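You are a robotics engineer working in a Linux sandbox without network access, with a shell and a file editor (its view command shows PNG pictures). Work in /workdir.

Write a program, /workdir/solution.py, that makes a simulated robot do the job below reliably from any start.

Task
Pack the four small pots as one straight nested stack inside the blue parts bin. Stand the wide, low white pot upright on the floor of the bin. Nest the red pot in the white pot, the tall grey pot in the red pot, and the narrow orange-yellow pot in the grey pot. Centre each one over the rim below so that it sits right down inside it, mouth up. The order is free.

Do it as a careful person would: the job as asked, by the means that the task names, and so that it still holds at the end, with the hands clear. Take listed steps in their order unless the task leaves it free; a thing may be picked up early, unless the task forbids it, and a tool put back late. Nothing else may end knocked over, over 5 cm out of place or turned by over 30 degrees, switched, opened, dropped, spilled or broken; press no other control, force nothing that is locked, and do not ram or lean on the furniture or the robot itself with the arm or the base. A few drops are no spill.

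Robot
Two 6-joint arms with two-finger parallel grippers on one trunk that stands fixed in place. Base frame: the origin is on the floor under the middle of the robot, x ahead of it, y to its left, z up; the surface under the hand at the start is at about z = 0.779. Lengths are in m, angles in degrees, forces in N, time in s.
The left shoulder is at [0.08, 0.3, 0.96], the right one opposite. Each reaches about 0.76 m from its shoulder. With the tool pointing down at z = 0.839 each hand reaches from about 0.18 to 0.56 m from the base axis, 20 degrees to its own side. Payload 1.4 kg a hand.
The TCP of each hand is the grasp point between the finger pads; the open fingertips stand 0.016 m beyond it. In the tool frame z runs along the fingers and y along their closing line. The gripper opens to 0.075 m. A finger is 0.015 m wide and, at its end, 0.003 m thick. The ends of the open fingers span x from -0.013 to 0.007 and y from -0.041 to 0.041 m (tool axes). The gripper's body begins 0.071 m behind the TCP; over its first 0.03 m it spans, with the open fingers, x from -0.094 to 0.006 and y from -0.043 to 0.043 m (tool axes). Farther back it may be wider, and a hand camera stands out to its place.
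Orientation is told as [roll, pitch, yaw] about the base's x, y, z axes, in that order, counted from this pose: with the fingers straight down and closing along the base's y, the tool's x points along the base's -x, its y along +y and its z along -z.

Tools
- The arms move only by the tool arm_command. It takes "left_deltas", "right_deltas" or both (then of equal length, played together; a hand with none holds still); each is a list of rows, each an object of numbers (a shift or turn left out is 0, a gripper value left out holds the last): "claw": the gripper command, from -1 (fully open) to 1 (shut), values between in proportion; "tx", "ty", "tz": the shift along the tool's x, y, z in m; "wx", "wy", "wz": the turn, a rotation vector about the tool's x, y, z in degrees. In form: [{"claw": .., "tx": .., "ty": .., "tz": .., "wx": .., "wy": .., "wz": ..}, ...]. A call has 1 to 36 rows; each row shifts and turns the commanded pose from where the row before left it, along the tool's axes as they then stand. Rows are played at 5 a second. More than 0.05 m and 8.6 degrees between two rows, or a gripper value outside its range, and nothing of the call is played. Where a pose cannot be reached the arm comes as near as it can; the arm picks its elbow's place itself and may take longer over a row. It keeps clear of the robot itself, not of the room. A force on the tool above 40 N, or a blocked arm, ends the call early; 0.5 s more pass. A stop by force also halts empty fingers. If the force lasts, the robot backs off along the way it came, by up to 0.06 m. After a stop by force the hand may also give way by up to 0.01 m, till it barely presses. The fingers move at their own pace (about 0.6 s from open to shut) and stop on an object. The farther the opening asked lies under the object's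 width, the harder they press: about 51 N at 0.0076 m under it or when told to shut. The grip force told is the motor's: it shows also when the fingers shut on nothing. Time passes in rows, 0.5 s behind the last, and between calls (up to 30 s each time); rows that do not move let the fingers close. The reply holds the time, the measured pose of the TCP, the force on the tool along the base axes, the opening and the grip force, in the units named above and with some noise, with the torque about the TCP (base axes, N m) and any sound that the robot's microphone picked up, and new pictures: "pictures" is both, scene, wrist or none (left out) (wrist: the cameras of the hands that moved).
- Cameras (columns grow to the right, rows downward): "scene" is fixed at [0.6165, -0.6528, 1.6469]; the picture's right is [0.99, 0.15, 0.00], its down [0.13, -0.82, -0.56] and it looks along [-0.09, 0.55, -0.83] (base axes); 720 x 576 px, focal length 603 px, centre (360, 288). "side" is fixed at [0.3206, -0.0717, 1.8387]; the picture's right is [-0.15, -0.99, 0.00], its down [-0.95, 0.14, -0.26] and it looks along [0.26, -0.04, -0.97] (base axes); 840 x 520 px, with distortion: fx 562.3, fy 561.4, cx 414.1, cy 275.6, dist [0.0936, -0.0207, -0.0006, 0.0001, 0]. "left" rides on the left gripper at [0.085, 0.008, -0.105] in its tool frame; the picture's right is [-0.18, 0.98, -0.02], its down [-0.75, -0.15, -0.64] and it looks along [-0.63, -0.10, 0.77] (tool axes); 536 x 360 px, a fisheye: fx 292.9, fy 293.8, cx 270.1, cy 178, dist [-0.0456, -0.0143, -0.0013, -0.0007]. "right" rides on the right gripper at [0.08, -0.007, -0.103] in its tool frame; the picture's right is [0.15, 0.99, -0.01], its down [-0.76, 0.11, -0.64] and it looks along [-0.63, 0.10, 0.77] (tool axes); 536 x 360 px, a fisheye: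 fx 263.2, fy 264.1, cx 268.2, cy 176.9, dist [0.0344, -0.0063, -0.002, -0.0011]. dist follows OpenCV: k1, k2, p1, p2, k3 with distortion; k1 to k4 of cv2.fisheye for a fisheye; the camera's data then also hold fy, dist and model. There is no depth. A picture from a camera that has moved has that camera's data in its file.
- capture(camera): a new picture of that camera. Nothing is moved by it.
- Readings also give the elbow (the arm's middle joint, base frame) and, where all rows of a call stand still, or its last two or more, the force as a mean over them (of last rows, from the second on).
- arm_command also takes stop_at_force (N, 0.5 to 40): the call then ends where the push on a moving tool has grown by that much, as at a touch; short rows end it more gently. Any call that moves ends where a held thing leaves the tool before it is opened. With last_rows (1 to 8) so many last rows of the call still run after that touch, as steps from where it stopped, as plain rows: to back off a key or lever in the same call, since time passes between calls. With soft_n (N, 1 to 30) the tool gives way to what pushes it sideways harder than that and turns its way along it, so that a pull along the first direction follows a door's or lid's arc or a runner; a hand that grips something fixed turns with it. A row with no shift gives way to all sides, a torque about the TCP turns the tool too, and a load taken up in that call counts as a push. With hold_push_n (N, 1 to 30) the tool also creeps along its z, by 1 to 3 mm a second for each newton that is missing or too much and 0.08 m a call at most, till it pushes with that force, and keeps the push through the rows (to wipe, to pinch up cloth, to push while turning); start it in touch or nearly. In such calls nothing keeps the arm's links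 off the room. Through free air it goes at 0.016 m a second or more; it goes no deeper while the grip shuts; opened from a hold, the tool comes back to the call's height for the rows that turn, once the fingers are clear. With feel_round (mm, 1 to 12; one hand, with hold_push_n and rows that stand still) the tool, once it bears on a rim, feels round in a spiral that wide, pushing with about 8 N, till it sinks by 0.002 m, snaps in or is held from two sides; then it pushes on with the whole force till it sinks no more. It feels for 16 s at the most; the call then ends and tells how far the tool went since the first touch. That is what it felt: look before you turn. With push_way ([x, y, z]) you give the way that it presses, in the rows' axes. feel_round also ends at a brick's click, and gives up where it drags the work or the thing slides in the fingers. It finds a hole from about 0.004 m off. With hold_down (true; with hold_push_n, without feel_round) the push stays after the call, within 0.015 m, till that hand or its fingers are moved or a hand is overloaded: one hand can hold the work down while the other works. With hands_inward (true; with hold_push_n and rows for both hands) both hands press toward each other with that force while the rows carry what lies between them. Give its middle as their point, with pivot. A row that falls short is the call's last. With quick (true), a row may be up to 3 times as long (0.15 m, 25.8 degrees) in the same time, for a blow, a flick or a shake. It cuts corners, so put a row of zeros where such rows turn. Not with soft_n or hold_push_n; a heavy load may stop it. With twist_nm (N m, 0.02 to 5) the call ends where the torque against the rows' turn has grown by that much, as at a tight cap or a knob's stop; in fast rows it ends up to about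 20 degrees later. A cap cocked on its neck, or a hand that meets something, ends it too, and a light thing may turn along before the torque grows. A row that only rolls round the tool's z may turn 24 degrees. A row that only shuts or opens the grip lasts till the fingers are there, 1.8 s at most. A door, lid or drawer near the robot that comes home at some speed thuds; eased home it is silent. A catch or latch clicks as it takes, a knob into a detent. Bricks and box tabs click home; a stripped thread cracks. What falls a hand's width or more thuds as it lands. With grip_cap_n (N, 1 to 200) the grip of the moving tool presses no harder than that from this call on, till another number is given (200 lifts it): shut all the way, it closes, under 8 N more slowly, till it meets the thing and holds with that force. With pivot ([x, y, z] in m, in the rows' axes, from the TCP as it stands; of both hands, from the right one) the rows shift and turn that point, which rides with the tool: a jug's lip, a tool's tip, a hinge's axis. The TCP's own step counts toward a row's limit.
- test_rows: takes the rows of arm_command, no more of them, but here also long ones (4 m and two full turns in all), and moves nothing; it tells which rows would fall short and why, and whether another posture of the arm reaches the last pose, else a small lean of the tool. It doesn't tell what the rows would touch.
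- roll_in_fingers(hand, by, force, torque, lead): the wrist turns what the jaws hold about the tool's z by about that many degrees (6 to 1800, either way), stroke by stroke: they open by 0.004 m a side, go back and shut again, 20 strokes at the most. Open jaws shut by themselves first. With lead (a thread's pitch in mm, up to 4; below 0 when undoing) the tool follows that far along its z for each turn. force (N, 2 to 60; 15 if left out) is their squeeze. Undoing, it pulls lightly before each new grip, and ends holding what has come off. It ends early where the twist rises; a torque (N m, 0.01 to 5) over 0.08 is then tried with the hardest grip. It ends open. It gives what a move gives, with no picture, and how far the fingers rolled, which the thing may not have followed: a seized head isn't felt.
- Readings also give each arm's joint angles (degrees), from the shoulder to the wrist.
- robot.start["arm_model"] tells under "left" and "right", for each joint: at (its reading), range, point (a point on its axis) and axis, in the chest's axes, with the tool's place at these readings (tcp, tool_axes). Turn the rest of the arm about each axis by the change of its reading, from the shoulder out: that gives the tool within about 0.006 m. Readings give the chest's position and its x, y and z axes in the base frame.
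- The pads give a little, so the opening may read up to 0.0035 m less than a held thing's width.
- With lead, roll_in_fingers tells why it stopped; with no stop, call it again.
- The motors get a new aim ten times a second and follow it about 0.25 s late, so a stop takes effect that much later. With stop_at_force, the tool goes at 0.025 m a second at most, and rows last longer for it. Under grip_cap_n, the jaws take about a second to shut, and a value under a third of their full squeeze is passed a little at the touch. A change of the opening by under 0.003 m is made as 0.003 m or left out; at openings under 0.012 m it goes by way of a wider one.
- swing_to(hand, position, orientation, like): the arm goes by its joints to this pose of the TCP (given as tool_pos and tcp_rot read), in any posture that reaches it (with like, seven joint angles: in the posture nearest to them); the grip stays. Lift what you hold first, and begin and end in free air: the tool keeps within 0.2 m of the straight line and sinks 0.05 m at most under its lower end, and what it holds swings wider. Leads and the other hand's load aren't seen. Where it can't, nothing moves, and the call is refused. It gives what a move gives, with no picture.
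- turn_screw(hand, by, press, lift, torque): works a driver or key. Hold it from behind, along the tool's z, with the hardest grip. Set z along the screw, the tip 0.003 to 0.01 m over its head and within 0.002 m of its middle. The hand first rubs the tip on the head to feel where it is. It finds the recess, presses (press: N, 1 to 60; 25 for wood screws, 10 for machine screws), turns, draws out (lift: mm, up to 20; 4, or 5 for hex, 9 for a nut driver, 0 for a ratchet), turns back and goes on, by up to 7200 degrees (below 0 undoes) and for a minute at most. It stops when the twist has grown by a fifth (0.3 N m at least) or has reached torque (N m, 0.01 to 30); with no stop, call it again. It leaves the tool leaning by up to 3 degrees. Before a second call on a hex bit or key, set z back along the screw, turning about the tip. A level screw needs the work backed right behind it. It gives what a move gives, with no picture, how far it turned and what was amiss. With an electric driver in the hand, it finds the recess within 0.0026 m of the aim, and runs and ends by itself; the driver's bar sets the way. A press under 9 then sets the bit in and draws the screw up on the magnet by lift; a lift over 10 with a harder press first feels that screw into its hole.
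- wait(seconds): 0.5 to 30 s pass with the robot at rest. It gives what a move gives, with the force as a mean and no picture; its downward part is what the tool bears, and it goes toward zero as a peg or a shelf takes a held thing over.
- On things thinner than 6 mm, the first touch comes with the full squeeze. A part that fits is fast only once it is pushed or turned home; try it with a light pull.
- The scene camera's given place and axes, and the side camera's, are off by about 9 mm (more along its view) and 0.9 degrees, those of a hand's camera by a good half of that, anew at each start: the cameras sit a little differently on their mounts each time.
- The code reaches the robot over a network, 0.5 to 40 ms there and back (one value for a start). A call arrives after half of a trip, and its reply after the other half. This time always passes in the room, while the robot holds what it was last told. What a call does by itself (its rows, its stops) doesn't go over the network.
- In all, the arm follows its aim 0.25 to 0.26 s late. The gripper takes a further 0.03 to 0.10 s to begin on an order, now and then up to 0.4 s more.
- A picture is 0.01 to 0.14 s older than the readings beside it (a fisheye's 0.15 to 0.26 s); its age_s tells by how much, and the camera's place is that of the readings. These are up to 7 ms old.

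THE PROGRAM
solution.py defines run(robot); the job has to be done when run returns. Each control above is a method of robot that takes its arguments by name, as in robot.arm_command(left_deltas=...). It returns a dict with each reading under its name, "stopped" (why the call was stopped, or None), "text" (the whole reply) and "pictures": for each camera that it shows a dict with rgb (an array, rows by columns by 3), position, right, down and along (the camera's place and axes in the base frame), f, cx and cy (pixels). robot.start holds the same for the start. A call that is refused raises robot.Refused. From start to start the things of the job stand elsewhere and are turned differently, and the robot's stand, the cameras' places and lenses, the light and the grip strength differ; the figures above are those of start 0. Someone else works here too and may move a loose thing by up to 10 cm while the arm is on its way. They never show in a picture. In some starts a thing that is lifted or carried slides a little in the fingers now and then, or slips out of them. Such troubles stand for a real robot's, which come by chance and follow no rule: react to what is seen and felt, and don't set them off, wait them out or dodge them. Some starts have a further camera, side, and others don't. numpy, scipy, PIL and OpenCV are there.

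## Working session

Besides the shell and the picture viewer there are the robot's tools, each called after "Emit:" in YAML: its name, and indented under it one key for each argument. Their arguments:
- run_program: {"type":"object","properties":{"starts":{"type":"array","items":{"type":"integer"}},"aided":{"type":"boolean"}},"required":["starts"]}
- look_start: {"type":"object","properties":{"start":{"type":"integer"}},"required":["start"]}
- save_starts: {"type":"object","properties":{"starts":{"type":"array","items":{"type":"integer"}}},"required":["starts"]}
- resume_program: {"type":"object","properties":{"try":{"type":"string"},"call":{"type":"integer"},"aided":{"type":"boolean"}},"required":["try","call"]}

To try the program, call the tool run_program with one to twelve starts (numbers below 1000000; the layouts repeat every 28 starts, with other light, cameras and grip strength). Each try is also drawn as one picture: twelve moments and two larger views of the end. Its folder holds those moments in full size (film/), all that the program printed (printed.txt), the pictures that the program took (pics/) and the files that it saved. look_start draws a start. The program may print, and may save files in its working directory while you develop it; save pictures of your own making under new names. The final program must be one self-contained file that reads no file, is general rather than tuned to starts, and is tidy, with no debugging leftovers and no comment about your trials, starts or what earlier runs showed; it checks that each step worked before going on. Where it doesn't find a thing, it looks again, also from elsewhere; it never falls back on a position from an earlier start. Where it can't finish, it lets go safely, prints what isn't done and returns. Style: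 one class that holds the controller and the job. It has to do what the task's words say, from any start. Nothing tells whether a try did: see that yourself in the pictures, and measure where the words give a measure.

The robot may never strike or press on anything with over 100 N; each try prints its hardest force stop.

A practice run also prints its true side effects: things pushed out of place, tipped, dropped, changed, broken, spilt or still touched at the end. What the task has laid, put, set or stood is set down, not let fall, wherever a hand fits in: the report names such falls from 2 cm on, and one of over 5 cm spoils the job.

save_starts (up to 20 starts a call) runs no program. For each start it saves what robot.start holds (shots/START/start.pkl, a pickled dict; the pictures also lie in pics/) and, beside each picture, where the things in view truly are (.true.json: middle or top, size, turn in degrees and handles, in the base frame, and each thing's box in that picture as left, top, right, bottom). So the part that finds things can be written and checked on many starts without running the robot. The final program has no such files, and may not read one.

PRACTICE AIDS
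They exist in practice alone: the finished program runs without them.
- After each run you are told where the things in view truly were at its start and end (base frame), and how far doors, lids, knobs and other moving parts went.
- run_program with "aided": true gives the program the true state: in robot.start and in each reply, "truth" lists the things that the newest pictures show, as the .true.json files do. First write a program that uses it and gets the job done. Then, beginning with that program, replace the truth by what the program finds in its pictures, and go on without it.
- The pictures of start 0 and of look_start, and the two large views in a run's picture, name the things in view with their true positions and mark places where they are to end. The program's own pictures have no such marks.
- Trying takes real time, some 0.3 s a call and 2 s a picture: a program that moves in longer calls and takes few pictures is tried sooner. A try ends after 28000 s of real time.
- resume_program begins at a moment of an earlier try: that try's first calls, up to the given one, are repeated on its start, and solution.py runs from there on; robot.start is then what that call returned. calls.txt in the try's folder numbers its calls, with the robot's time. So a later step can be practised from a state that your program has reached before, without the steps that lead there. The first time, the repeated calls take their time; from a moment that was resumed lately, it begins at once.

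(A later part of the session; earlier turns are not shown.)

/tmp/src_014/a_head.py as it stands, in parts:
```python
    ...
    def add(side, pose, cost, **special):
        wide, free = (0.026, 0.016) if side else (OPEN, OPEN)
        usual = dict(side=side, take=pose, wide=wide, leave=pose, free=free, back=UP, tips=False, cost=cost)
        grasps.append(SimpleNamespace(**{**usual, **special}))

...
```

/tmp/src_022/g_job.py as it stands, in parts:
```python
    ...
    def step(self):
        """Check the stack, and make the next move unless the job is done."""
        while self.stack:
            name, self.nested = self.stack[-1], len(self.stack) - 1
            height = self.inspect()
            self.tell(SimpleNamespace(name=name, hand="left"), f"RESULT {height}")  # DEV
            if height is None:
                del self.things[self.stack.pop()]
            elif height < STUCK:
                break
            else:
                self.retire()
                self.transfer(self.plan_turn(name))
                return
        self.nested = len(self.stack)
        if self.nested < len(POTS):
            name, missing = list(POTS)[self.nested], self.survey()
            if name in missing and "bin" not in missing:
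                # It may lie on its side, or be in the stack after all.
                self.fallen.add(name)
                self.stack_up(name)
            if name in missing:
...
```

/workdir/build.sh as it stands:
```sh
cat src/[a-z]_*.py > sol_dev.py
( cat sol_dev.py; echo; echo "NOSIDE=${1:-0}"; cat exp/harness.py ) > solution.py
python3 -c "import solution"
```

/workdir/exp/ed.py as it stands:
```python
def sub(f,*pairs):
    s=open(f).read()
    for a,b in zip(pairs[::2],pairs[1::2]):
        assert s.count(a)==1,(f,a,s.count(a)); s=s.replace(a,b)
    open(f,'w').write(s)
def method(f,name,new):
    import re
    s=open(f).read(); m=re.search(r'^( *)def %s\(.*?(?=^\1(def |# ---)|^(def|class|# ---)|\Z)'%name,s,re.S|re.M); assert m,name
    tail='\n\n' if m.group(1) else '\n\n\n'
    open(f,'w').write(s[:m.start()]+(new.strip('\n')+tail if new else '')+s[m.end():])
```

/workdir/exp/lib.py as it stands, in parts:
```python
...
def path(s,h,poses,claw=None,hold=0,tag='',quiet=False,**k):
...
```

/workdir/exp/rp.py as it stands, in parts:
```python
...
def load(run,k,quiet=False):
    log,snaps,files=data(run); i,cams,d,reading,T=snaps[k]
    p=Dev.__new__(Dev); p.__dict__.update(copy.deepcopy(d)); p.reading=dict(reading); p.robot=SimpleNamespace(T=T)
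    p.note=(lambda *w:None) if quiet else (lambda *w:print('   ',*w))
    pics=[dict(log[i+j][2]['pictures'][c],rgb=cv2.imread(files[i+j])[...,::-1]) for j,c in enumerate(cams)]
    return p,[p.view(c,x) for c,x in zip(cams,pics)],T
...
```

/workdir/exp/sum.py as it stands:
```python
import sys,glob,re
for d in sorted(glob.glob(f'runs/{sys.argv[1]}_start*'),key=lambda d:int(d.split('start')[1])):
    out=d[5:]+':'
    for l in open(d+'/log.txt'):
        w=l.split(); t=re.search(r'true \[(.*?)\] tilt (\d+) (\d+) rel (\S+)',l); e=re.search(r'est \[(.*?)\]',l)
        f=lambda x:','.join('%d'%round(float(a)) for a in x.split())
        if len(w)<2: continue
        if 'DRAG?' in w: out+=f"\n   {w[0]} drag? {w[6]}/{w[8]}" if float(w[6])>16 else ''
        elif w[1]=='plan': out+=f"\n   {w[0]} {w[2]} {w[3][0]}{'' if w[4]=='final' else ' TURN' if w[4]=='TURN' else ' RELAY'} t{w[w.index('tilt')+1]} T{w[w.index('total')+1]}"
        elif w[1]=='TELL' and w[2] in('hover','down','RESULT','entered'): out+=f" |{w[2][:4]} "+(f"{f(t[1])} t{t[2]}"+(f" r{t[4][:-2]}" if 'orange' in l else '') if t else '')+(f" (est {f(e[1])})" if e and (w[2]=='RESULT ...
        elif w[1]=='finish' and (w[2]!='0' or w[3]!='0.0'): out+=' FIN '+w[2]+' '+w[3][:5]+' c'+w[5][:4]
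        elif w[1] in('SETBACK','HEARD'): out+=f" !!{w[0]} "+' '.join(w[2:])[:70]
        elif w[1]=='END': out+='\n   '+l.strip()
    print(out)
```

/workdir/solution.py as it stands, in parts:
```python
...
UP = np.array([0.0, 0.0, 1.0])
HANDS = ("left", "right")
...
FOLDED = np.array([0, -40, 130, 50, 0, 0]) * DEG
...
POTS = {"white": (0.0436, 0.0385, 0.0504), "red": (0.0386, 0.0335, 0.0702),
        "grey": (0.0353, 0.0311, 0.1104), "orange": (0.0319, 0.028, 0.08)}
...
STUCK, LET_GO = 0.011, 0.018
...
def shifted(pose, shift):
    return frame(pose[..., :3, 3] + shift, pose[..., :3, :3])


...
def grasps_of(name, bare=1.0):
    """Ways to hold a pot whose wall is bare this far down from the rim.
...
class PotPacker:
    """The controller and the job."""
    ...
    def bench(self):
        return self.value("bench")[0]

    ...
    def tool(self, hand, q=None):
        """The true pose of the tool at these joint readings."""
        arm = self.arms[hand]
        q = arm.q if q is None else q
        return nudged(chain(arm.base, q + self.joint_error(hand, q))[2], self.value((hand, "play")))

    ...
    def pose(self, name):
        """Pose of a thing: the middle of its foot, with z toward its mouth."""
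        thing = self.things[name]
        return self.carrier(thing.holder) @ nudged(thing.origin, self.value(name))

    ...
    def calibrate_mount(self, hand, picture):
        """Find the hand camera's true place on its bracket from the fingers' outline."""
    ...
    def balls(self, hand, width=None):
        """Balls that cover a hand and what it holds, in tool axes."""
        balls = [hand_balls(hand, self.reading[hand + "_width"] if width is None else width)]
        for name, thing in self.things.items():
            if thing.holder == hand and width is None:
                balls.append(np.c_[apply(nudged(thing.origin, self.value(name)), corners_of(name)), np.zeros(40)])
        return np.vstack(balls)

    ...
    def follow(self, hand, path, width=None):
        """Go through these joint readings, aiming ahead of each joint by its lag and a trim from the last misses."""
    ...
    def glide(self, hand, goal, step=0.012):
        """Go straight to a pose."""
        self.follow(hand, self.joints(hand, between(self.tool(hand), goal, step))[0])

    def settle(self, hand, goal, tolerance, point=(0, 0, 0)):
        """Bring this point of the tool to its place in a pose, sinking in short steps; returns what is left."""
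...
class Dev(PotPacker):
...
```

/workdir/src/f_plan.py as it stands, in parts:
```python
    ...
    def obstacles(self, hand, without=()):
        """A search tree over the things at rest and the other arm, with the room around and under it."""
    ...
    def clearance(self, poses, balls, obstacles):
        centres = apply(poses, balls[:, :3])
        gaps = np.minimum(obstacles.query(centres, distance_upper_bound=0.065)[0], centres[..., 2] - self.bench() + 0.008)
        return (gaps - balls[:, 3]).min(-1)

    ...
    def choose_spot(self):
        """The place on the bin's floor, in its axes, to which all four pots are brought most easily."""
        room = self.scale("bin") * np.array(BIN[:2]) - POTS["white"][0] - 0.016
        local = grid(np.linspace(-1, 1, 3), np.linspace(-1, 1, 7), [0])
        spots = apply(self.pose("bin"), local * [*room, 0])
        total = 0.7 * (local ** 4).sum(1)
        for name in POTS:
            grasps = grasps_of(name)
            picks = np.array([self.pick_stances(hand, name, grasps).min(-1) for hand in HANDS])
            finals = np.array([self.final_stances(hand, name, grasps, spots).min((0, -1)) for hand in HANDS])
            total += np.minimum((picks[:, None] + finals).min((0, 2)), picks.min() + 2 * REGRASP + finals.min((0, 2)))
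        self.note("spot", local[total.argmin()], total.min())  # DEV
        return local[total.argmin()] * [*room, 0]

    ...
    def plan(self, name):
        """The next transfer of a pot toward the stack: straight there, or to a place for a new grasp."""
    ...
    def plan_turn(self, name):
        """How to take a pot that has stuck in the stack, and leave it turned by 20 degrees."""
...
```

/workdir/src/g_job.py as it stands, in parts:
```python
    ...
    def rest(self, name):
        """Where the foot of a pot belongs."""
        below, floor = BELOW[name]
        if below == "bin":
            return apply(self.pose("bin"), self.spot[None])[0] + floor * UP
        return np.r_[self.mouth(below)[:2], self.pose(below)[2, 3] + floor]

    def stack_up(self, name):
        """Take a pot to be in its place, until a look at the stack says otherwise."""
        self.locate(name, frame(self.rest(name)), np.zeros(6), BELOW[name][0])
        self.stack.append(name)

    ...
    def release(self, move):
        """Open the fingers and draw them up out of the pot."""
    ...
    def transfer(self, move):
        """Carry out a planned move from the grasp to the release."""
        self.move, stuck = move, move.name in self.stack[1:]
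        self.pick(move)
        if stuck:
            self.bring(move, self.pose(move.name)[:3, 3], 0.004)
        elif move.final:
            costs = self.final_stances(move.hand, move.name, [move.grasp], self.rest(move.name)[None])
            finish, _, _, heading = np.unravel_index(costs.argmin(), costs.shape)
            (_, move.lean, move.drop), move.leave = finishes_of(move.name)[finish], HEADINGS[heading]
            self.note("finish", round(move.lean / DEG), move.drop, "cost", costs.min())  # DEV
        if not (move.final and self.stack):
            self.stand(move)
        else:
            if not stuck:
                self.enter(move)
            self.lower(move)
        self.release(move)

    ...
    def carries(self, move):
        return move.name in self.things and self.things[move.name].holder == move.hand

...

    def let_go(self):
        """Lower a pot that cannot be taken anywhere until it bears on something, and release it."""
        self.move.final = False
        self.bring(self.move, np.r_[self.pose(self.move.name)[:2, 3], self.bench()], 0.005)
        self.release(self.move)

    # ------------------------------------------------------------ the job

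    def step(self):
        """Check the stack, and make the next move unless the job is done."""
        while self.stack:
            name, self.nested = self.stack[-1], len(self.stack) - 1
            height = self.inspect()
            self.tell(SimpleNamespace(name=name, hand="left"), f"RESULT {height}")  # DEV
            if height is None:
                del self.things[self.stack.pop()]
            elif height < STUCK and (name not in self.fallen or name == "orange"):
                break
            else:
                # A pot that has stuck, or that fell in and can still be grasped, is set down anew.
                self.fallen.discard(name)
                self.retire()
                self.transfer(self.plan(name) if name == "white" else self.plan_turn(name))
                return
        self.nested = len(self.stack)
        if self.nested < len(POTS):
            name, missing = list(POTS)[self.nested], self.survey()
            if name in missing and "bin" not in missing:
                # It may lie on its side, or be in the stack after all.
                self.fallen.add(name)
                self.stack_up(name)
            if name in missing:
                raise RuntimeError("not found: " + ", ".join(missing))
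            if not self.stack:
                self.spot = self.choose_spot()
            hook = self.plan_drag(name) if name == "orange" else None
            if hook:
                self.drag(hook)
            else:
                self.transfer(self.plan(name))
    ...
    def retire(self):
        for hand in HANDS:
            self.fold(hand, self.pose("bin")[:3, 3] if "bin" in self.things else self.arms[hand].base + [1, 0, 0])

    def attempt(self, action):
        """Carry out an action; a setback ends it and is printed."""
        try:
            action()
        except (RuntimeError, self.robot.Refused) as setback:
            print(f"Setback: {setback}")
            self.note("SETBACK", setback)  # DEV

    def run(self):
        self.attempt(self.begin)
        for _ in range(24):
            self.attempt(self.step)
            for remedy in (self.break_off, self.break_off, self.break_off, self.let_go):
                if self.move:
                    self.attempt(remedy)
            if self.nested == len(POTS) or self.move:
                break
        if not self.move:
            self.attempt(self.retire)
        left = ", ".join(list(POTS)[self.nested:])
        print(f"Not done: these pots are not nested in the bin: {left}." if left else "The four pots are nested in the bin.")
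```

```bash
cd /workdir; python3 exp/sum.py 023
```

```text
023_start1:
   #9 white r t37 T3.5 !!#12 the white pot is no longer where it was
   #20 white r t31 T1.8 |hove 20,3,136 t1 !!#37 thud !!#38 FORCED slip |RESU 19,3,1 t0 (est 19,3,3)
   #46 white r t23 T2.3 |hove 33,7,144 t6 |hove 16,3,30 t2 |down 17,4,3 t2 |RESU 18,4,1 t0 (est 17,4,3)
   #84 red r t37 T1.8 |hove 0,-3,58 t1 !!#117 FORCED slip |RESU 0,0,4 t0 (est 0,0,4)
   #124 red r TURN t30 T2.3 |down 0,0,5 t1 |RESU 0,0,4 t0 (est 0,0,4)
   #152 grey r t69 T3.7 |hove -1,3,73 t0 !!#176 FORCED slip |hove -37,-210,20 t1 |down -36,-210,-8 t0 |RESU 0,0,4 t0 (est 0,0,4)
   #193 grey r t37 T0.8 |hove 1,1,74 t0 |ente -3,0,53 t0 |down -1,0,27 t0 |RESU 0,0,24 t0 (est 1,0,23)
   #234 orange l t72 T5.6 |hove 1,0,119 t0 r16 !!#258 FORCED slip |RESU 0,0,38 t1 r12 (est 1,0,37)
   #266 orange r TURN t37 T1.2 !!#275 the fingers missed the orange pot |RESU 0,0,20 t2 r-2 (est 0,0,22)
   #282 END cpu 102 pics 123 clock 407
023_start5:
   #9 white l t37 T2.6 |hove 2,-16,142 t4 !!#28 thud !!#29 FORCED slip |RESU 17,-39,4 t0 (est 16,-38,4)
   #37 white l t37 T4.0 !!#49 stopped in row 5 (left hand): the held thing left the tool; the comman |RESU 9,-7,4 t0 (est 8,-6,4)
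   #58 white l t37 T3.6 |hove -3,-15,137 t3 |hove 1,-13,36 t3 |down -3,-13,7 t3 |RESU -4,-13,4 t0 (est -4,-12,4)
   #98 red l t43 T2.3 |hove -2,0,53 t0 !!#139 FORCED slip |RESU 0,0,4 t0 (est 0,0,3)
   #146 red l TURN t37 T2.3 |down -2,3,7 t7 |RESU 0,0,4 t0 (est 0,0,4)
   #175 grey r t65 T3.3 !!#185 the fingers missed the grey pot |RESU 0,0,4 t0 (est 0,0,4)
   #197 grey r t69 T4.2 |hove -2,-2,69 t1 !!#227 FORCED slip |RESU -1,-1,22 t2 (est 0,-1,22)
   #235 grey l TURN t43 T1.9 |down 0,-1,24 t1 |RESU 0,0,24 t1 (est 0,0,22)
   #268 orange l t53 T2.1 |hove -4,0,110 t1 r-2 !!#295 FORCED slip |RESU 0,1,17 t1 r0 (est 0,0,20)
   #302 END cpu 71 pics 115 clock 415
023_start15:
   #9 white l t53 T7.0 FIN 18 0.0 c5.96 |hove -11,16,132 t8 !!#29 FORCED slip |RESU -1,12,2 t0 (est -2,13,3)
   #36 white l t53 T337.4 !!#36 no hand can bring the white pot to the stack |RESU -1,12,2 t0 (est -2,13,3)
   #44 red l t57 T12.9 FIN 0 0.009 c9.00 |hove -2,3,52 t1 !!#74 FORCED slip |RESU 0,0,4 t0 (est 0,0,4)
   #81 red l TURN t57 T1143.0 |down -1,0,5 t1 |RESU 0,0,4 t0 (est 0,0,5)
   #104 grey r RELAY t65 T10.8 |hove -154,-175,17 t1 |down -152,-173,-8 t0 |RESU 0,0,4 t0 (est 0,0,4)
   #134 grey l t69 T3.6 |hove 2,4,75 t2 !!#162 FORCED slip |RESU 1,1,23 t2 (est 2,2,23)
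   #169 grey l TURN t65 T6.2 |down -1,1,23 t1 |RESU -1,1,23 t1 (est 0,1,24)
   #197 orange l t69 T3.4 |hove -1,1,115 t0 r-18 !!#223 FORCED slip |RESU -1,0,40 t1 r15 (est 0,1,39)
   #230 orange l TURN t65 T5.7 |down 0,2,39 t1 r-3 |RESU 0,0,20 t1 r-2 (est 0,1,26)
   #251 END cpu 67 pics 104 clock 363
023_start24:
   #9 white l t37 T1.0 |hove -12,4,138 t1 !!#29 thud !!#30 FORCED slip |RESU -8,10,2 t0 (est -10,8,5)
   #37 white r t37 T1.4 |hove -18,5,134 t1 |hove -16,2,34 t1 |down -16,1,4 t1 |RESU -16,1,2 t0 (est -19,1,5)
   #72 red r t43 T0.9 !!#75 the red pot is no longer where it was |RESU -16,1,2 t0 (est -17,0,5)
   #87 red r t43 T0.9 |hove -3,-3,52 t1 !!#111 FORCED slip |RESU 0,0,4 t0 (est 0,0,4)
   #119 red r TURN t37 T1.6 |down 0,-1,5 t2 |RESU 0,0,4 t0 (est 0,0,4)
   #144 grey r t65 T3.3 !!#158 stopped in row 6 (right hand): the held thing left the tool; the comma |RESU 0,0,4 t0 (est 0,0,3)
   #174 grey r t43 T2.0 |hove 4,3,82 t1 !!#212 FORCED slip |RESU -1,-3,23 t4 (est 0,-2,23)
   #221 grey r TURN t43 T1.5 |down -2,-1,24 t3 |RESU -1,-1,23 t2 (est -1,0,23)
   #244 drag? 16.2/5.5 |RESU -1,-1,23 t2 (est 0,0,24)
   #267 orange l t72 T6.3 |hove 0,0,114 t2 r3 !!#290 FORCED slip |RESU 0,0,20 t2 r-1 (est -1,0,21)
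   #297 END cpu 118 pics 126 clock 470
023_start91:
   #9 white l t31 T1.0 |hove -18,-3,139 t1 !!#29 thud !!#30 FORCED slip |RESU 10,-7,7 t0 (est 10,-8,7)
   #38 white l t31 T1.3 |hove -17,-6,140 t0 |hove -16,-7,32 t1 |down -15,-7,7 t1 |RESU -15,-7,7 t0 (est -14,-8,7)
   #70 red l t37 T1.0 |hove 1,-1,55 t1 !!#97 FORCED slip |RESU 0,0,4 t0 (est 0,0,4)
   #104 red l TURN t13 T1.5 |down 2,0,6 t4 |RESU 0,0,4 t0 (est 0,0,4)
   #131 grey l t37 T0.8 |hove 0,1,78 t0 !!#157 FORCED slip |RESU 0,1,23 t1 (est 0,0,24)
   #164 grey l TURN t12 T0.4 |down -1,-2,24 t2 |RESU -1,-1,24 t2 (est -1,-1,24)
   #186 orange l t30 T0.4 |hove -1,-1,115 t1 r-13 !!#208 FORCED slip |RESU 0,0,21 t1 r2 (est -1,-1,25)
   #215 END cpu 74 pics 92 clock 306
023_start92:
   #9 white r t31 T0.6 |hove -14,-18,140 t1 !!#25 thud !!#26 FORCED slip |RESU -15,-1,6 t0 (est -12,3,9)
   #34 white r t31 T0.7 |hove -13,-17,138 t1 |hove -12,-18,32 t1 |down -9,-19,6 t0 |RESU -9,-19,6 t0 (est -5,-15,9)
   #66 red r t48 T1.3 |hove -1,-1,56 t0 !!#94 FORCED slip |RESU 0,0,4 t0 (est 0,0,4)
   #101 red r TURN t30 T1.0 |down -1,0,5 t1 |RESU 0,0,4 t0 (est 0,0,4)
   #123 grey l t69 T4.7 |hove -1,-2,76 t0 !!#156 FORCED slip |RESU -1,-1,23 t1 (est 0,0,23)
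   #164 grey r TURN t22 T0.6 |down -1,-3,24 t4 |RESU -1,-1,24 t2 (est 0,0,22)
   #187 orange r t53 T1.9 |hove -2,-3,113 t2 r7 !!#212 FORCED slip |RESU 0,0,21 t2 r1 (est 0,-1,22)
   #219 END cpu 82 pics 92 clock 313
023_start93:
   #9 white r t31 T1.6 |hove 21,8,132 t2 !!#25 thud !!#26 FORCED slip |RESU 26,18,1 t0 (est 25,18,3)
   #34 white r t23 T1.0 |hove 15,7,136 t2 |hove 15,7,30 t2 |down 15,6,2 t1 |RESU 15,6,1 t0 (est 14,6,3)
   #67 red r t30 T0.6 |hove 1,2,55 t0 !!#93 FORCED slip |RESU 0,0,4 t0 (est 0,0,4)
   #100 red r TURN t30 T0.9 |down -1,-1,5 t1 |RESU 0,0,4 t0 (est 0,0,4)
   #121 grey r t43 T1.0 |hove 0,1,76 t0 !!#155 FORCED slip |RESU 1,2,24 t3 (est 2,1,26)
   #162 grey r TURN t30 T0.6 |down -4,1,24 t5 |RESU -2,1,24 t2 (est 0,-1,25)
   #184 orange r t57 T3.0 |hove -2,0,117 t0 r11 !!#206 FORCED slip |RESU 0,0,20 t2 r-1 (est -1,0,24)
   #213 END cpu 71 pics 95 clock 293
023_start104:
   #9 white l t61 T19.3 FIN 32 0.009 c17.0 |hove -13,9,140 t9 !!#29 FORCED slip |RESU 0,3,3 t0 (est -2,4,5)
   #36 white l RELAY t61 T326.6 !!#36 no hand can bring the white pot to the stack |RESU 0,3,3 t0 (est -1,3,5)
   #44 red r RELAY t37 T31.3 |hove -184,-114,22 t0 |down -184,-114,-3 t1 |RESU 0,3,3 t0 (est -2,3,5)
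   #69 red l t65 T27.0 FIN 0 0.018 c305. |hove -4,3,43 t2 !!#105 FORCED slip |RESU 0,0,4 t0 (est 0,0,4)
   #112 red l TURN t69 T3505.2 !!#122 the fingers did not get round the red pot |RESU -1,0,4 t0 (est 0,0,4)
   #132 grey r RELAY t48 T10.0 |hove -179,-93,18 t1 |down -179,-89,-8 t0 |RESU -1,0,4 t0 (est 0,0,4)
   #160 grey l t69 T4.6 |hove -2,3,83 t1 !!#197 FORCED slip |RESU 0,2,23 t2 (est 0,2,21)
   #204 grey l TURN t69 T7.2 |down -1,2,24 t2 |RESU -1,2,24 t2 (est -1,2,21)
   #227 orange l t72 T4.6 |hove 0,0,112 t1 r-8 !!#250 FORCED slip |RESU 0,1,20 t3 r1 (est 0,2,28)
   #257 END cpu 83 pics 119 clock 367
```

```bash
cd /workdir && ls runs/022_start93; grep -n SETBACK runs/022_start93/log.txt; sed -n 15,30p runs/022_start93/calls.txt | cut -c1-200; sh build.sh 1
```

```text
calls.txt
film
film.png
log.pkl
log.txt
moves.pkl
pics
printed.txt
solution.py
53:#26 SETBACK stopped in row 11 (right hand): the held thing left the tool; the commanded pose is now the measured one
211:#94 SETBACK stopped in row 4 (right hand): the held thing left the tool; the commanded pose is now the measured one
267:#120 SETBACK stopped in row 8 (right hand): the held thing left the tool; the commanded pose is now the measured one
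15 49.5 s capture
16 51.3 s arm_command
17 52.6 s arm_command
18 54.3 s arm_command
19 55.6 s arm_command
20 57.0 s arm_command
21 58.0 s arm_command
22 59.6 s arm_command
23 60.9 s arm_command
24 60.9 s capture
25 60.9 s capture
26 64.9 s arm_command
27 66.0 s arm_command
28 67.0 s wait
29 67.8 s swing_to
30 69.7 s arm_command
```

Emit:
run_program:
  starts: [93]
  aided: true

```text
start 93: the program ran to its end; ended at 274 s after 176 calls; force stops 0; side effects: none; picture: runs/024_start93/film.png
truly, at the start (base frame, m): oil pot middle [0.662, -0.308, 0.814], turned 138.0 degrees; tote top [0.502, -0.436, 0.793], turned 102.0 degrees; spare pot middle [0.308, -0.716, 0.824], turned 123.0 degrees; brush jar middle [0.474, -0.754, 0.844], turned 123.0 degrees; resin pot middle [0.699, -0.537, 0.829], turned 150.0 degrees; parts bin middle [0.502, -0.436, 0.849], turned 102.0 degrees
truly, at the end (base frame, m): oil pot middle [0.519, -0.432, 0.818], turned 115.0 degrees; tote top [0.502, -0.436, 0.793], turned 102.0 degrees; spare pot middle [0.519, -0.432, 0.832], turned 142.0 degrees; brush jar middle [0.519, -0.432, 0.875], turned 165.0 degrees; resin pot middle [0.52, -0.432, 0.88], turned 164.0 degrees; parts bin middle [0.502, -0.436, 0.849], turned 102.0 degrees
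Setback: the white pot is no longer where it was
The four pots are nested in the bin.
```

```bash
cd /workdir; python3 exp/sum.py 024
```

```text
024_start93:
   #9 white r t31 T1.5 !!#12 the white pot is no longer where it was
   #20 white r t37 T4.2 |hove 19,6,133 t2 |hove 17,4,30 t1 |down 18,3,3 t3 |RESU 18,3,1 t0 (est 16,3,3)
   #55 red r t30 T0.6 |hove 0,1,57 t0 |ente 2,1,36 t0 |down 0,1,6 t1 |RESU 0,0,4 t0 (est 0,0,4)
   #98 grey r t43 T1.0 |hove 2,3,76 t1 |ente 1,2,49 t1 |down 1,0,25 t1 |RESU 1,0,23 t1 (est 2,2,24)
   #138 orange r t57 T4.3 |hove 2,1,116 t0 r-3 |ente 1,1,93 t1 r-3 |down -1,0,47 t1 r-3 |RESU 1,0,20 t1 r-1 (est 2,1,24)
   #176 END cpu 90 pics 80 clock 274
```

```bash
cd /workdir && python3 - <<'EOF'
import pickle
log,snaps=pickle.load(open('runs/022_start93/log.pkl','rb')) if False else (None,None)
st=pickle.load(open('shots/0/start.pkl','rb'))
print({h:st['arm_model'][h]['point'][0] for h in('left','right')})
EOF
cat > exp/x_resume.py <<'EOF'

_run=run
def run(robot):
    print(list(robot.start), list(robot.start.get('pictures') or []))
    robot.arm_command(right_deltas=[{'claw':-1},{'tx':0}],left_deltas=[{'claw':-1},{'tx':0}])
    st=dict(robot.start); st.update(robot.wait(seconds=1)); pics={}
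    for c in('scene','left','right'):
        r=robot.capture(camera=c); pics[c]=r['pictures'][c]
    st['pictures']=pics; st.setdefault('arm_model',{'left':{'point':[[.06,.3,0]]},'right':{'point':[[.06,-.3,0]]}})
    class R:
        start=st; Refused=robot.Refused
        def __getattr__(s,n): return getattr(robot,n)
    def begin(s):
        s.adrift=set(HANDS)
        for h in HANDS: s.calibrate_mount(h,pics[h])
        s.glide('right',shifted(s.tool('right'),.04*UP),.03); s.follow('right',[FOLDED])
    Dev.begin=begin
    _run(R())
EOF
sh build.sh 1; cat exp/x_resume.py >> solution.py
```

```text
{'left': [0.06, 0.3, -0.0409], 'right': [0.06, -0.3, -0.0409]}
```

Emit:
resume_program:
  try: "022_start93"
  call: 26
  aided: true

```text
start 93: the program ran to its end; ended at 292 s after 166 calls; force stops 0; side effects: oil pot was dropped, not set down; oil pot was let fall 10 cm into its place; picture: runs/025_start93/film.png
truly, at the start (base frame, m): oil pot middle [0.662, -0.308, 0.814], turned 138.0 degrees; tote top [0.502, -0.436, 0.793], turned 102.0 degrees; spare pot middle [0.308, -0.716, 0.824], turned 123.0 degrees; brush jar middle [0.474, -0.754, 0.844], turned 123.0 degrees; resin pot middle [0.699, -0.537, 0.829], turned 150.0 degrees; parts bin middle [0.502, -0.436, 0.849], turned 102.0 degrees
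truly, at the end (base frame, m): oil pot middle [0.517, -0.434, 0.818], turned 84.0 degrees; tote top [0.502, -0.436, 0.793], turned 102.0 degrees; spare pot middle [0.518, -0.434, 0.832], turned 143.0 degrees; brush jar middle [0.517, -0.434, 0.875], turned 157.0 degrees; resin pot middle [0.517, -0.434, 0.88], turned 159.0 degrees; parts bin middle [0.502, -0.436, 0.849], turned 102.0 degrees
['stopped', 'text', 'clock', 'left_tool_pos', 'left_tcp_rot', 'left_wrist_force', 'left_torque', 'left_width', 'left_gripper_force', 'left_joint angles', 'left_elbow', 'right_tool_pos', 'right_tcp_rot', 'right_wrist_force', 'right_torque', 'right_width', 'right_gripper_force', 'right_joint angles', 'right_elbow', "right joints allow a turn about the tool's z of", 'chest position', 'chest axes', 'stopped in row 11 (right hand)', 'truth', 'pictures', 'arm_model'] []
The four pots are nested in the bin.
```

```bash
cd /workdir; ls runs | tail -3; python3 exp/sum.py 025
```

```text
023_start93
024_start93
025_start93
025_start93:
   #8 white r t23 T1.1 |hove 15,7,136 t1 |hove 16,6,32 t1 |down 15,3,4 t1 |RESU 15,3,1 t0 (est 13,3,4)
   #42 red r t30 T0.6 |hove -1,0,55 t1 |ente -2,1,34 t1 |down 0,0,8 t1 |RESU 0,0,4 t0 (est 0,0,4)
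   #80 grey r t43 T1.0 |hove 1,1,77 t0 |ente 1,0,55 t0 |down 0,0,25 t0 |RESU 0,0,24 t1 (est 2,0,24)
   #122 orange r t57 T3.8 |hove 0,-1,117 t1 r5 |ente 1,-1,91 t1 r5 |down 1,1,48 t1 r5 |RESU 0,0,20 t0 r2 (est 1,0,22)
   #161 END cpu 65 pics 75 clock 292
```

```bash
cd /workdir && cat > /tmp/e.py <<'EOF'
import sys; sys.path[:0]=['exp']
from ed import *
g='src/g_job.py'
sub(g,'''            elif height < STUCK and (name not in self.fallen or name == "orange"):
                break
            else:
                # A pot that has stuck, or that fell in and can still be grasped, is set down anew.
                self.fallen.discard(name)
                self.retire()
                self.transfer(self.plan(name) if name == "white" else self.plan_turn(name))
''','''            elif height < STUCK:
                break
            else:
                self.retire()
                self.transfer(self.plan_turn(name))
''','move.name in self.stack[1:]','move.name in self.stack',
'except (RuntimeError, self.robot.Refused) as setback','except (RuntimeError, ValueError, self.robot.Refused) as setback')
method(g,'let_go','''
    def let_go(self):
        """Lower a pot that cannot be taken anywhere until it bears on something, and release it."""
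        move = self.move
        if self.carries(move):
            move.final = False
            down = shifted(self.tool(move.hand), (self.bench() - self.pose(move.name)[2, 3]) * UP)
            self.attempt(lambda: self.settle(move.hand, down, 0.005))
            self.release(move)
''')
sub('src/f_plan.py','''        for name in POTS:
            grasps = grasps_of(name)
            picks =''','''        for name in POTS.keys() & self.things.keys():
            grasps = grasps_of(name)
            picks =''')
EOF
python3 /tmp/e.py
cat > final.sh <<'EOF'
( cat src/[a-y]_*.py | grep -v '# DEV$'; printf '\n\ndef run(robot):\n    PotPacker(robot).run()\n' ) | python3 -c "
import sys,re
s=sys.stdin.read(); s=re.sub(r'\n{4,}','\n\n\n',s); s=re.sub(r'\n\n\n(?= )','\n\n',s); s=re.sub(r'(?<=[^\n])\n(    # ------)',r'\n\n\1',s); sys.stdout.write(s)" > solution.py
python3 -c "import solution"
EOF
cat > exp/x_letgo.py <<'EOF'

_tell,_bo=Dev.tell,Dev.break_off
def tell(s,m,tag):
    _tell(s,m,tag)
    if tag==('lifted' if m.name in('white','orange') else 'hover') and m.final and m.name not in s.__dict__.setdefault('done',set()):
        s.done.add(m.name); s.block=3
        raise RuntimeError('FORCED')
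def bo(s):
    if s.__dict__.get('block'):
        s.block-=1; raise RuntimeError('FORCED no way')
    _bo(s)
Dev.tell,Dev.break_off=tell,bo
EOF
sh build.sh 0; cat exp/x_letgo.py >> solution.py
```

```text
(no output)
```

Emit:
run_program:
  starts: [7,12]
  aided: true

```text
start 7: the program ran to its end; ended at 1327 s after 1045 calls; force stops 0; side effects: none; picture: runs/026_start7/film.png
truly, at the start (base frame, m): oil pot middle [0.138, 0.827, 0.801], turned 116.0 degrees; tote top [0.316, 0.492, 0.78], turned -59.0 degrees; spare pot middle [0.594, 0.337, 0.811], turned -169.0 degrees; brush jar middle [0.556, 0.561, 0.831], turned 84.0 degrees; resin pot middle [0.225, 0.767, 0.816], turned -3.0 degrees; parts bin middle [0.316, 0.492, 0.831], turned -59.0 degrees
truly, at the end (base frame, m): oil pot middle [0.31, 0.493, 0.805], turned 110.0 degrees; tote top [0.338, 0.507, 0.78], turned -59.0 degrees; spare pot middle [0.31, 0.493, 0.819], turned -80.0 degrees; brush jar middle [0.308, 0.493, 0.863], turned 84.0 degrees; resin pot middle [0.225, 0.767, 0.816], turned -3.0 degrees; parts bin middle [0.338, 0.507, 0.831], turned -59.0 degrees
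Setback: FORCED
Setback: FORCED no way
Setback: FORCED no way
Setback: FORCED no way
Setback: the red pot is no longer where it was
Setback: FORCED
Setback: FORCED no way
Setback: FORCED no way
Setback: FORCED no way
Setback: FORCED
Setback: FORCED no way
Setback: FORCED no way
Setback: FORCED no way
Setback: not found: red
Setback: not found: red
Setback: not found: red
Setback: not found: red
Setback: not found: red
Setback: not found: red
Setback: not found: red
Setback: not found: red
Setback: not found: red
Setback: not found: red
Setback: not found: red
Setback: not found: red
Setback: not found: red
Setback: not found: red
Setback: not found: red
Setback: not found: red
Setback: not found: red
Setback: not found: red
Not done: these pots are not nested in the bin: red, grey, orange.

start 12: the program ran to its end; ended at 441 s after 379 calls; force stops 0; side effects: none; picture: runs/026_start12/film.png
truly, at the start (base frame, m): oil pot middle [0.672, -0.199, 0.808], turned 74.0 degrees; tote top [0.546, -0.425, 0.786], turned 155.0 degrees; spare pot middle [0.423, -0.601, 0.818], turned 54.0 degrees; brush jar middle [0.468, -0.681, 0.838], turned -83.0 degrees; resin pot middle [0.76, -0.337, 0.823], turned -48.0 degrees; parts bin middle [0.546, -0.425, 0.838], turned 155.0 degrees
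truly, at the end (base frame, m): oil pot middle [0.557, -0.43, 0.811], turned -7.0 degrees; spare pot middle [0.557, -0.43, 0.825], turned 68.0 degrees; brush jar middle [0.556, -0.43, 0.868], turned -72.0 degrees; resin pot middle [0.556, -0.43, 0.873], turned -37.0 degrees; parts bin middle [0.563, -0.434, 0.838], turned 154.0 degrees
Setback: FORCED
Setback: FORCED no way
Setback: FORCED no way
Setback: FORCED no way
Setback: FORCED
Setback: FORCED no way
Setback: FORCED no way
Setback: FORCED no way
Setback: FORCED
Setback: FORCED no way
Setback: FORCED no way
Setback: FORCED no way
Setback: not found: red
Setback: FORCED
Setback: FORCED no way
Setback: FORCED no way
Setback: FORCED no way
The four pots are nested in the bin.
```

```bash
cd /workdir; python3 exp/sum.py 026; sh final.sh; wc solution.py; awk 'length>120{print FILENAME": "FNR": "length}' solution.py; python3 -m pyflakes solution.py 2>&1 | head; grep -n -i -e 'note' -e 'tell(' -e 'truth' -e 'open(' solution.py
```

```text
026_start7:
   #10 white l t31 T1.0 !!#23 FORCED !!#23 FORCED no way !!#23 FORCED no way !!#23 FORCED no way
   #33 white l t31 T1.0 |hove -15,-11,142 t1 |hove -18,-11,37 t1 |down -16,-12,9 t2 |RESU -16,-11,7 t0 (est -16,-11,7)
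   #73 red l t37 T0.9 !!#77 the red pot is no longer where it was |RESU -16,-11,7 t0 (est -15,-11,7)
   #89 red l t37 T0.9 |hove 0,-1,56 t1 !!#117 FORCED !!#117 FORCED no way !!#117 FORCED no way !!#117 FORCED no way |RESU -16,-11,7 t0 (est -14,-10,7)
   #132 red l t4 T1.8 |hove 2,0,54 t5 |ente 2,1,33 t5 |down 2,-2,6 t4 |RESU 0,0,4 t0 (est 0,0,3)
   #180 grey l t37 T0.8 |hove 0,1,77 t1 !!#211 FORCED !!#211 FORCED no way !!#211 FORCED no way !!#211 FORCED no way |RESU 0,0,4 t0 (est 0,0,3) |RESU -28,-14,7 t0 (est -28,-12,7) !!#261 not found: red |RESU 0,0,4 t0 (est 0,0,3) |RESU -28,-14,7 t0 (est -30,-12,7) !!#307 not found: red |RESU 0,0,4 t0 (est 0,0,4) |RESU -28,-14,7 t0 (est -29,-13,7) !!#353 not found: red |RESU 0,0,4 t0 (est 0,0,2) |RESU -28,-14,7 t0 (est -28,-12,7) !!#399 not found: red |RESU 0,0,4 t0 (est 0,0,3) |RESU -28,-14,7 t0 (est -28,-12,7) !!#445 not found: red |RESU 0,0,4 t0 (est 0,0,3) |RESU -28,-14,7 t0 (est -28,-12,7) !!#491 not found: red |RESU 0,0,4 t0 (est 0,0,3) |RESU -28,-14,7 t0 (est -27,-12,7) !!#537 not found: red |RESU 0,0,4 t0 (est 0,0,3) |RESU -28,-14,7 t0 (est -29,-13,7) !!#583 not found: red |RESU 0,0,4 t0 (est 0,0,3) |RESU -28,-14,7 t0 (est -30,-12,7) !!#629 not found: red |RESU 0,0,4 t0 (est 0,0,4) |RESU -28,-14,7 t0 (est -28,-12,7) !!#675 not found: red |RESU 0,0,4 t0 (est 0,0,3) |RESU -28,-14,7 t0 (est -28,-12,7) !!#721 not found: red |RESU 0,0,4 t0 (est 0,0,4) |RESU -28,-14,7 t0 (est -28,-12,7) !!#767 not found: red |RESU 0,0,4 t0 (est 0,0,3) |RESU -28,-14,7 t0 (est -28,-12,7) !!#813 not found: red |RESU 0,0,4 t0 (est 0,0,3) |RESU -28,-14,7 t0 (est -28,-12,7) !!#859 not found: red |RESU 0,0,4 t0 (est 0,0,2) |RESU -28,-14,7 t0 (est -28,-12,7) !!#905 not found: red |RESU 0,0,4 t0 (est 0,0,4) |RESU -28,-14,7 t0 (est -27,-12,7) !!#951 not found: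 red |RESU 0,0,4 t0 (est 0,0,4) |RESU -28,-14,7 t0 (est -28,-13,7) !!#997 not found: red |RESU 0,0,4 t0 (est 0,0,3) |RESU -28,-14,7 t0 (est -28,-12,7) !!#1043 not found: red
   #1045 END cpu 509 pics 692 clock 1327
026_start12:
   #10 white r t37 T1.6 !!#26 FORCED !!#26 FORCED no way !!#26 FORCED no way !!#26 FORCED no way
   #36 white r t37 T1.5 |hove 1,2,136 t0 |hove 0,2,32 t0 |down 2,0,7 t1 |RESU 2,0,6 t0 (est 1,-2,7)
   #77 red r t30 T0.5 |hove -1,-1,57 t1 !!#104 FORCED !!#104 FORCED no way !!#104 FORCED no way !!#104 FORCED no way |RESU 3,-1,6 t0 (est 2,-2,7)
   #119 red r t30 T1.3 |hove 4,-2,58 t0 |ente 1,-1,33 t0 |down 0,0,7 t0 |RESU 0,0,4 t0 (est 0,0,4)
   #167 grey r t37 T0.7 |hove 0,1,76 t0 !!#194 FORCED !!#194 FORCED no way !!#194 FORCED no way !!#194 FORCED no way |RESU -1,0,4 t0 (est 0,0,3) |RESU -1,1,6 t0 (est -2,1,7) !!#244 not found: red |RESU -1,0,4 t0 (est 0,0,3)
   #255 grey r t37 T0.8 |hove 0,2,78 t0 |ente 0,1,52 t1 |down 0,0,23 t0 |RESU 0,0,24 t0 (est 1,1,25)
   #311 orange r t61 T2.6 !!#327 FORCED !!#327 FORCED no way !!#327 FORCED no way !!#327 FORCED no way |RESU 0,0,24 t0 (est 1,1,24)
   #340 orange r t61 T2.5 |hove 1,-1,114 t1 r-4 |ente 1,0,91 t1 r-4 |down 1,-1,46 t1 r-5 |RESU 0,0,20 t1 r-1 (est 1,0,28)
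   #379 END cpu 114 pics 210 clock 441
 1476  9597 78472 solution.py
solution.py: 954: 122
solution.py: 1472: 125
python3.13: No module named pyflakes
```

```bash
cd /workdir && cat > /tmp/e.py <<'EOF'
import sys; sys.path[:0]=['exp']
from ed import *
g='src/g_job.py'
sub(g,'''            if name in missing and "bin" not in missing:
                # It may lie on its side, or be in the stack after all.
                self.fallen.add(name)
                self.stack_up(name)
''','''            if "bin" not in missing:
                # Pots that are not found may lie on their sides, or be in the stack after all.
                for pot in itertools.takewhile(lambda pot: pot in missing, list(POTS)[self.nested:]):
                    self.fallen.add(pot)
                    self.stack_up(pot)
''',
'''            move.final = False
            down =''','''            move.final = np.linalg.norm((self.pose(move.name)[:3, 3] - self.rest(move.name))[:2]) < 0.02
            down =''',
'''        print(f"Not done: these pots are not nested in the bin: {left}." if left else "The four pots are nested in the bin.")''',
'''        print(f"Not done: pots not nested in the bin: {left}." if left else "The four pots are nested in the bin.")''')
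sub('src/f_plan.py','''        gaps = np.minimum(obstacles.query(centres, distance_upper_bound=0.065)[0], centres[..., 2] - self.bench() + 0.008)
        return (gaps - balls[:, 3]).min(-1)''','''        gaps = obstacles.query(centres, distance_upper_bound=0.065)[0]
        return (np.minimum(gaps, centres[..., 2] - self.bench() + 0.008) - balls[:, 3]).min(-1)''')
EOF
python3 /tmp/e.py; sh final.sh; awk 'length>120{print FILENAME": "FNR": "length}' solution.py
python3 - <<'EOF'
import glob,re,collections
R=collections.defaultdict(list)
for f in glob.glob('runs/02[1-6]*/log.txt'):
    for l in open(f):
        m=re.search(r'TELL RESULT (\S+) (\w+) est .*true \[(.*?)\]',l)
        if m:
            z=float(m[3].split()[2])-{'white':4,'red':4,'grey':23.5,'orange':20}[m[2]]
            R[m[2],z>10].append('None:'+f[5:17] if m[1]=='None' else round(float(m[1])*1000))
for k,v in sorted(R.items()): print(k,sorted(collections.Counter(v).items(),key=lambda x:(isinstance(x[0],str),x[0])))
EOF
grep -A3 -e "gauge orange" runs/026_start12/log.txt runs/023_start104/log.txt | cut -c1-220
```

```text
('grey', False) [(-2, 14), (0, 15), (2, 6)]
('orange', False) [(0, 1), (2, 7), (4, 9), (6, 4), (8, 2)]
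('orange', True) [(14, 1), (16, 2), (18, 7), (20, 10), (22, 9)]
('red', False) [(-4, 3), (-2, 16), (0, 17), (2, 5), (4, 2), ('None:026_start12/', 1), ('None:026_start7/l', 18)]
('white', False) [(0, 61)]
runs/026_start12/log.txt:#378 gauge orange [-4.  2.  0.] [102 102 106 115 125 131 134 134 125 101  92  81  76  69  67  66  66  63  61  64  64  65  64  65  63  64  65  65]
runs/026_start12/log.txt-#378 fit scene grey 0.75 59 0.65
runs/026_start12/log.txt-#378 fit right grey 0.85 98 0.83
runs/026_start12/log.txt-#378 fit left grey 0.27 14 0.34
--
runs/023_start104/log.txt:#256 gauge orange [-4. -2.  0.] [61 61 61 64 70 71 74 74 59 58 57 58 57 56 57 55 54 53 52 52 51 51 50 50 49 48 46 45]
runs/023_start104/log.txt-#256 fit scene grey 0.65 59 0.75
runs/023_start104/log.txt-#256 fit left grey 0.69 70 0.64
runs/023_start104/log.txt-#256   chk grey sc+ le+ ri. err [-5.3  2.6  2.3] tilt 2.0/3
```

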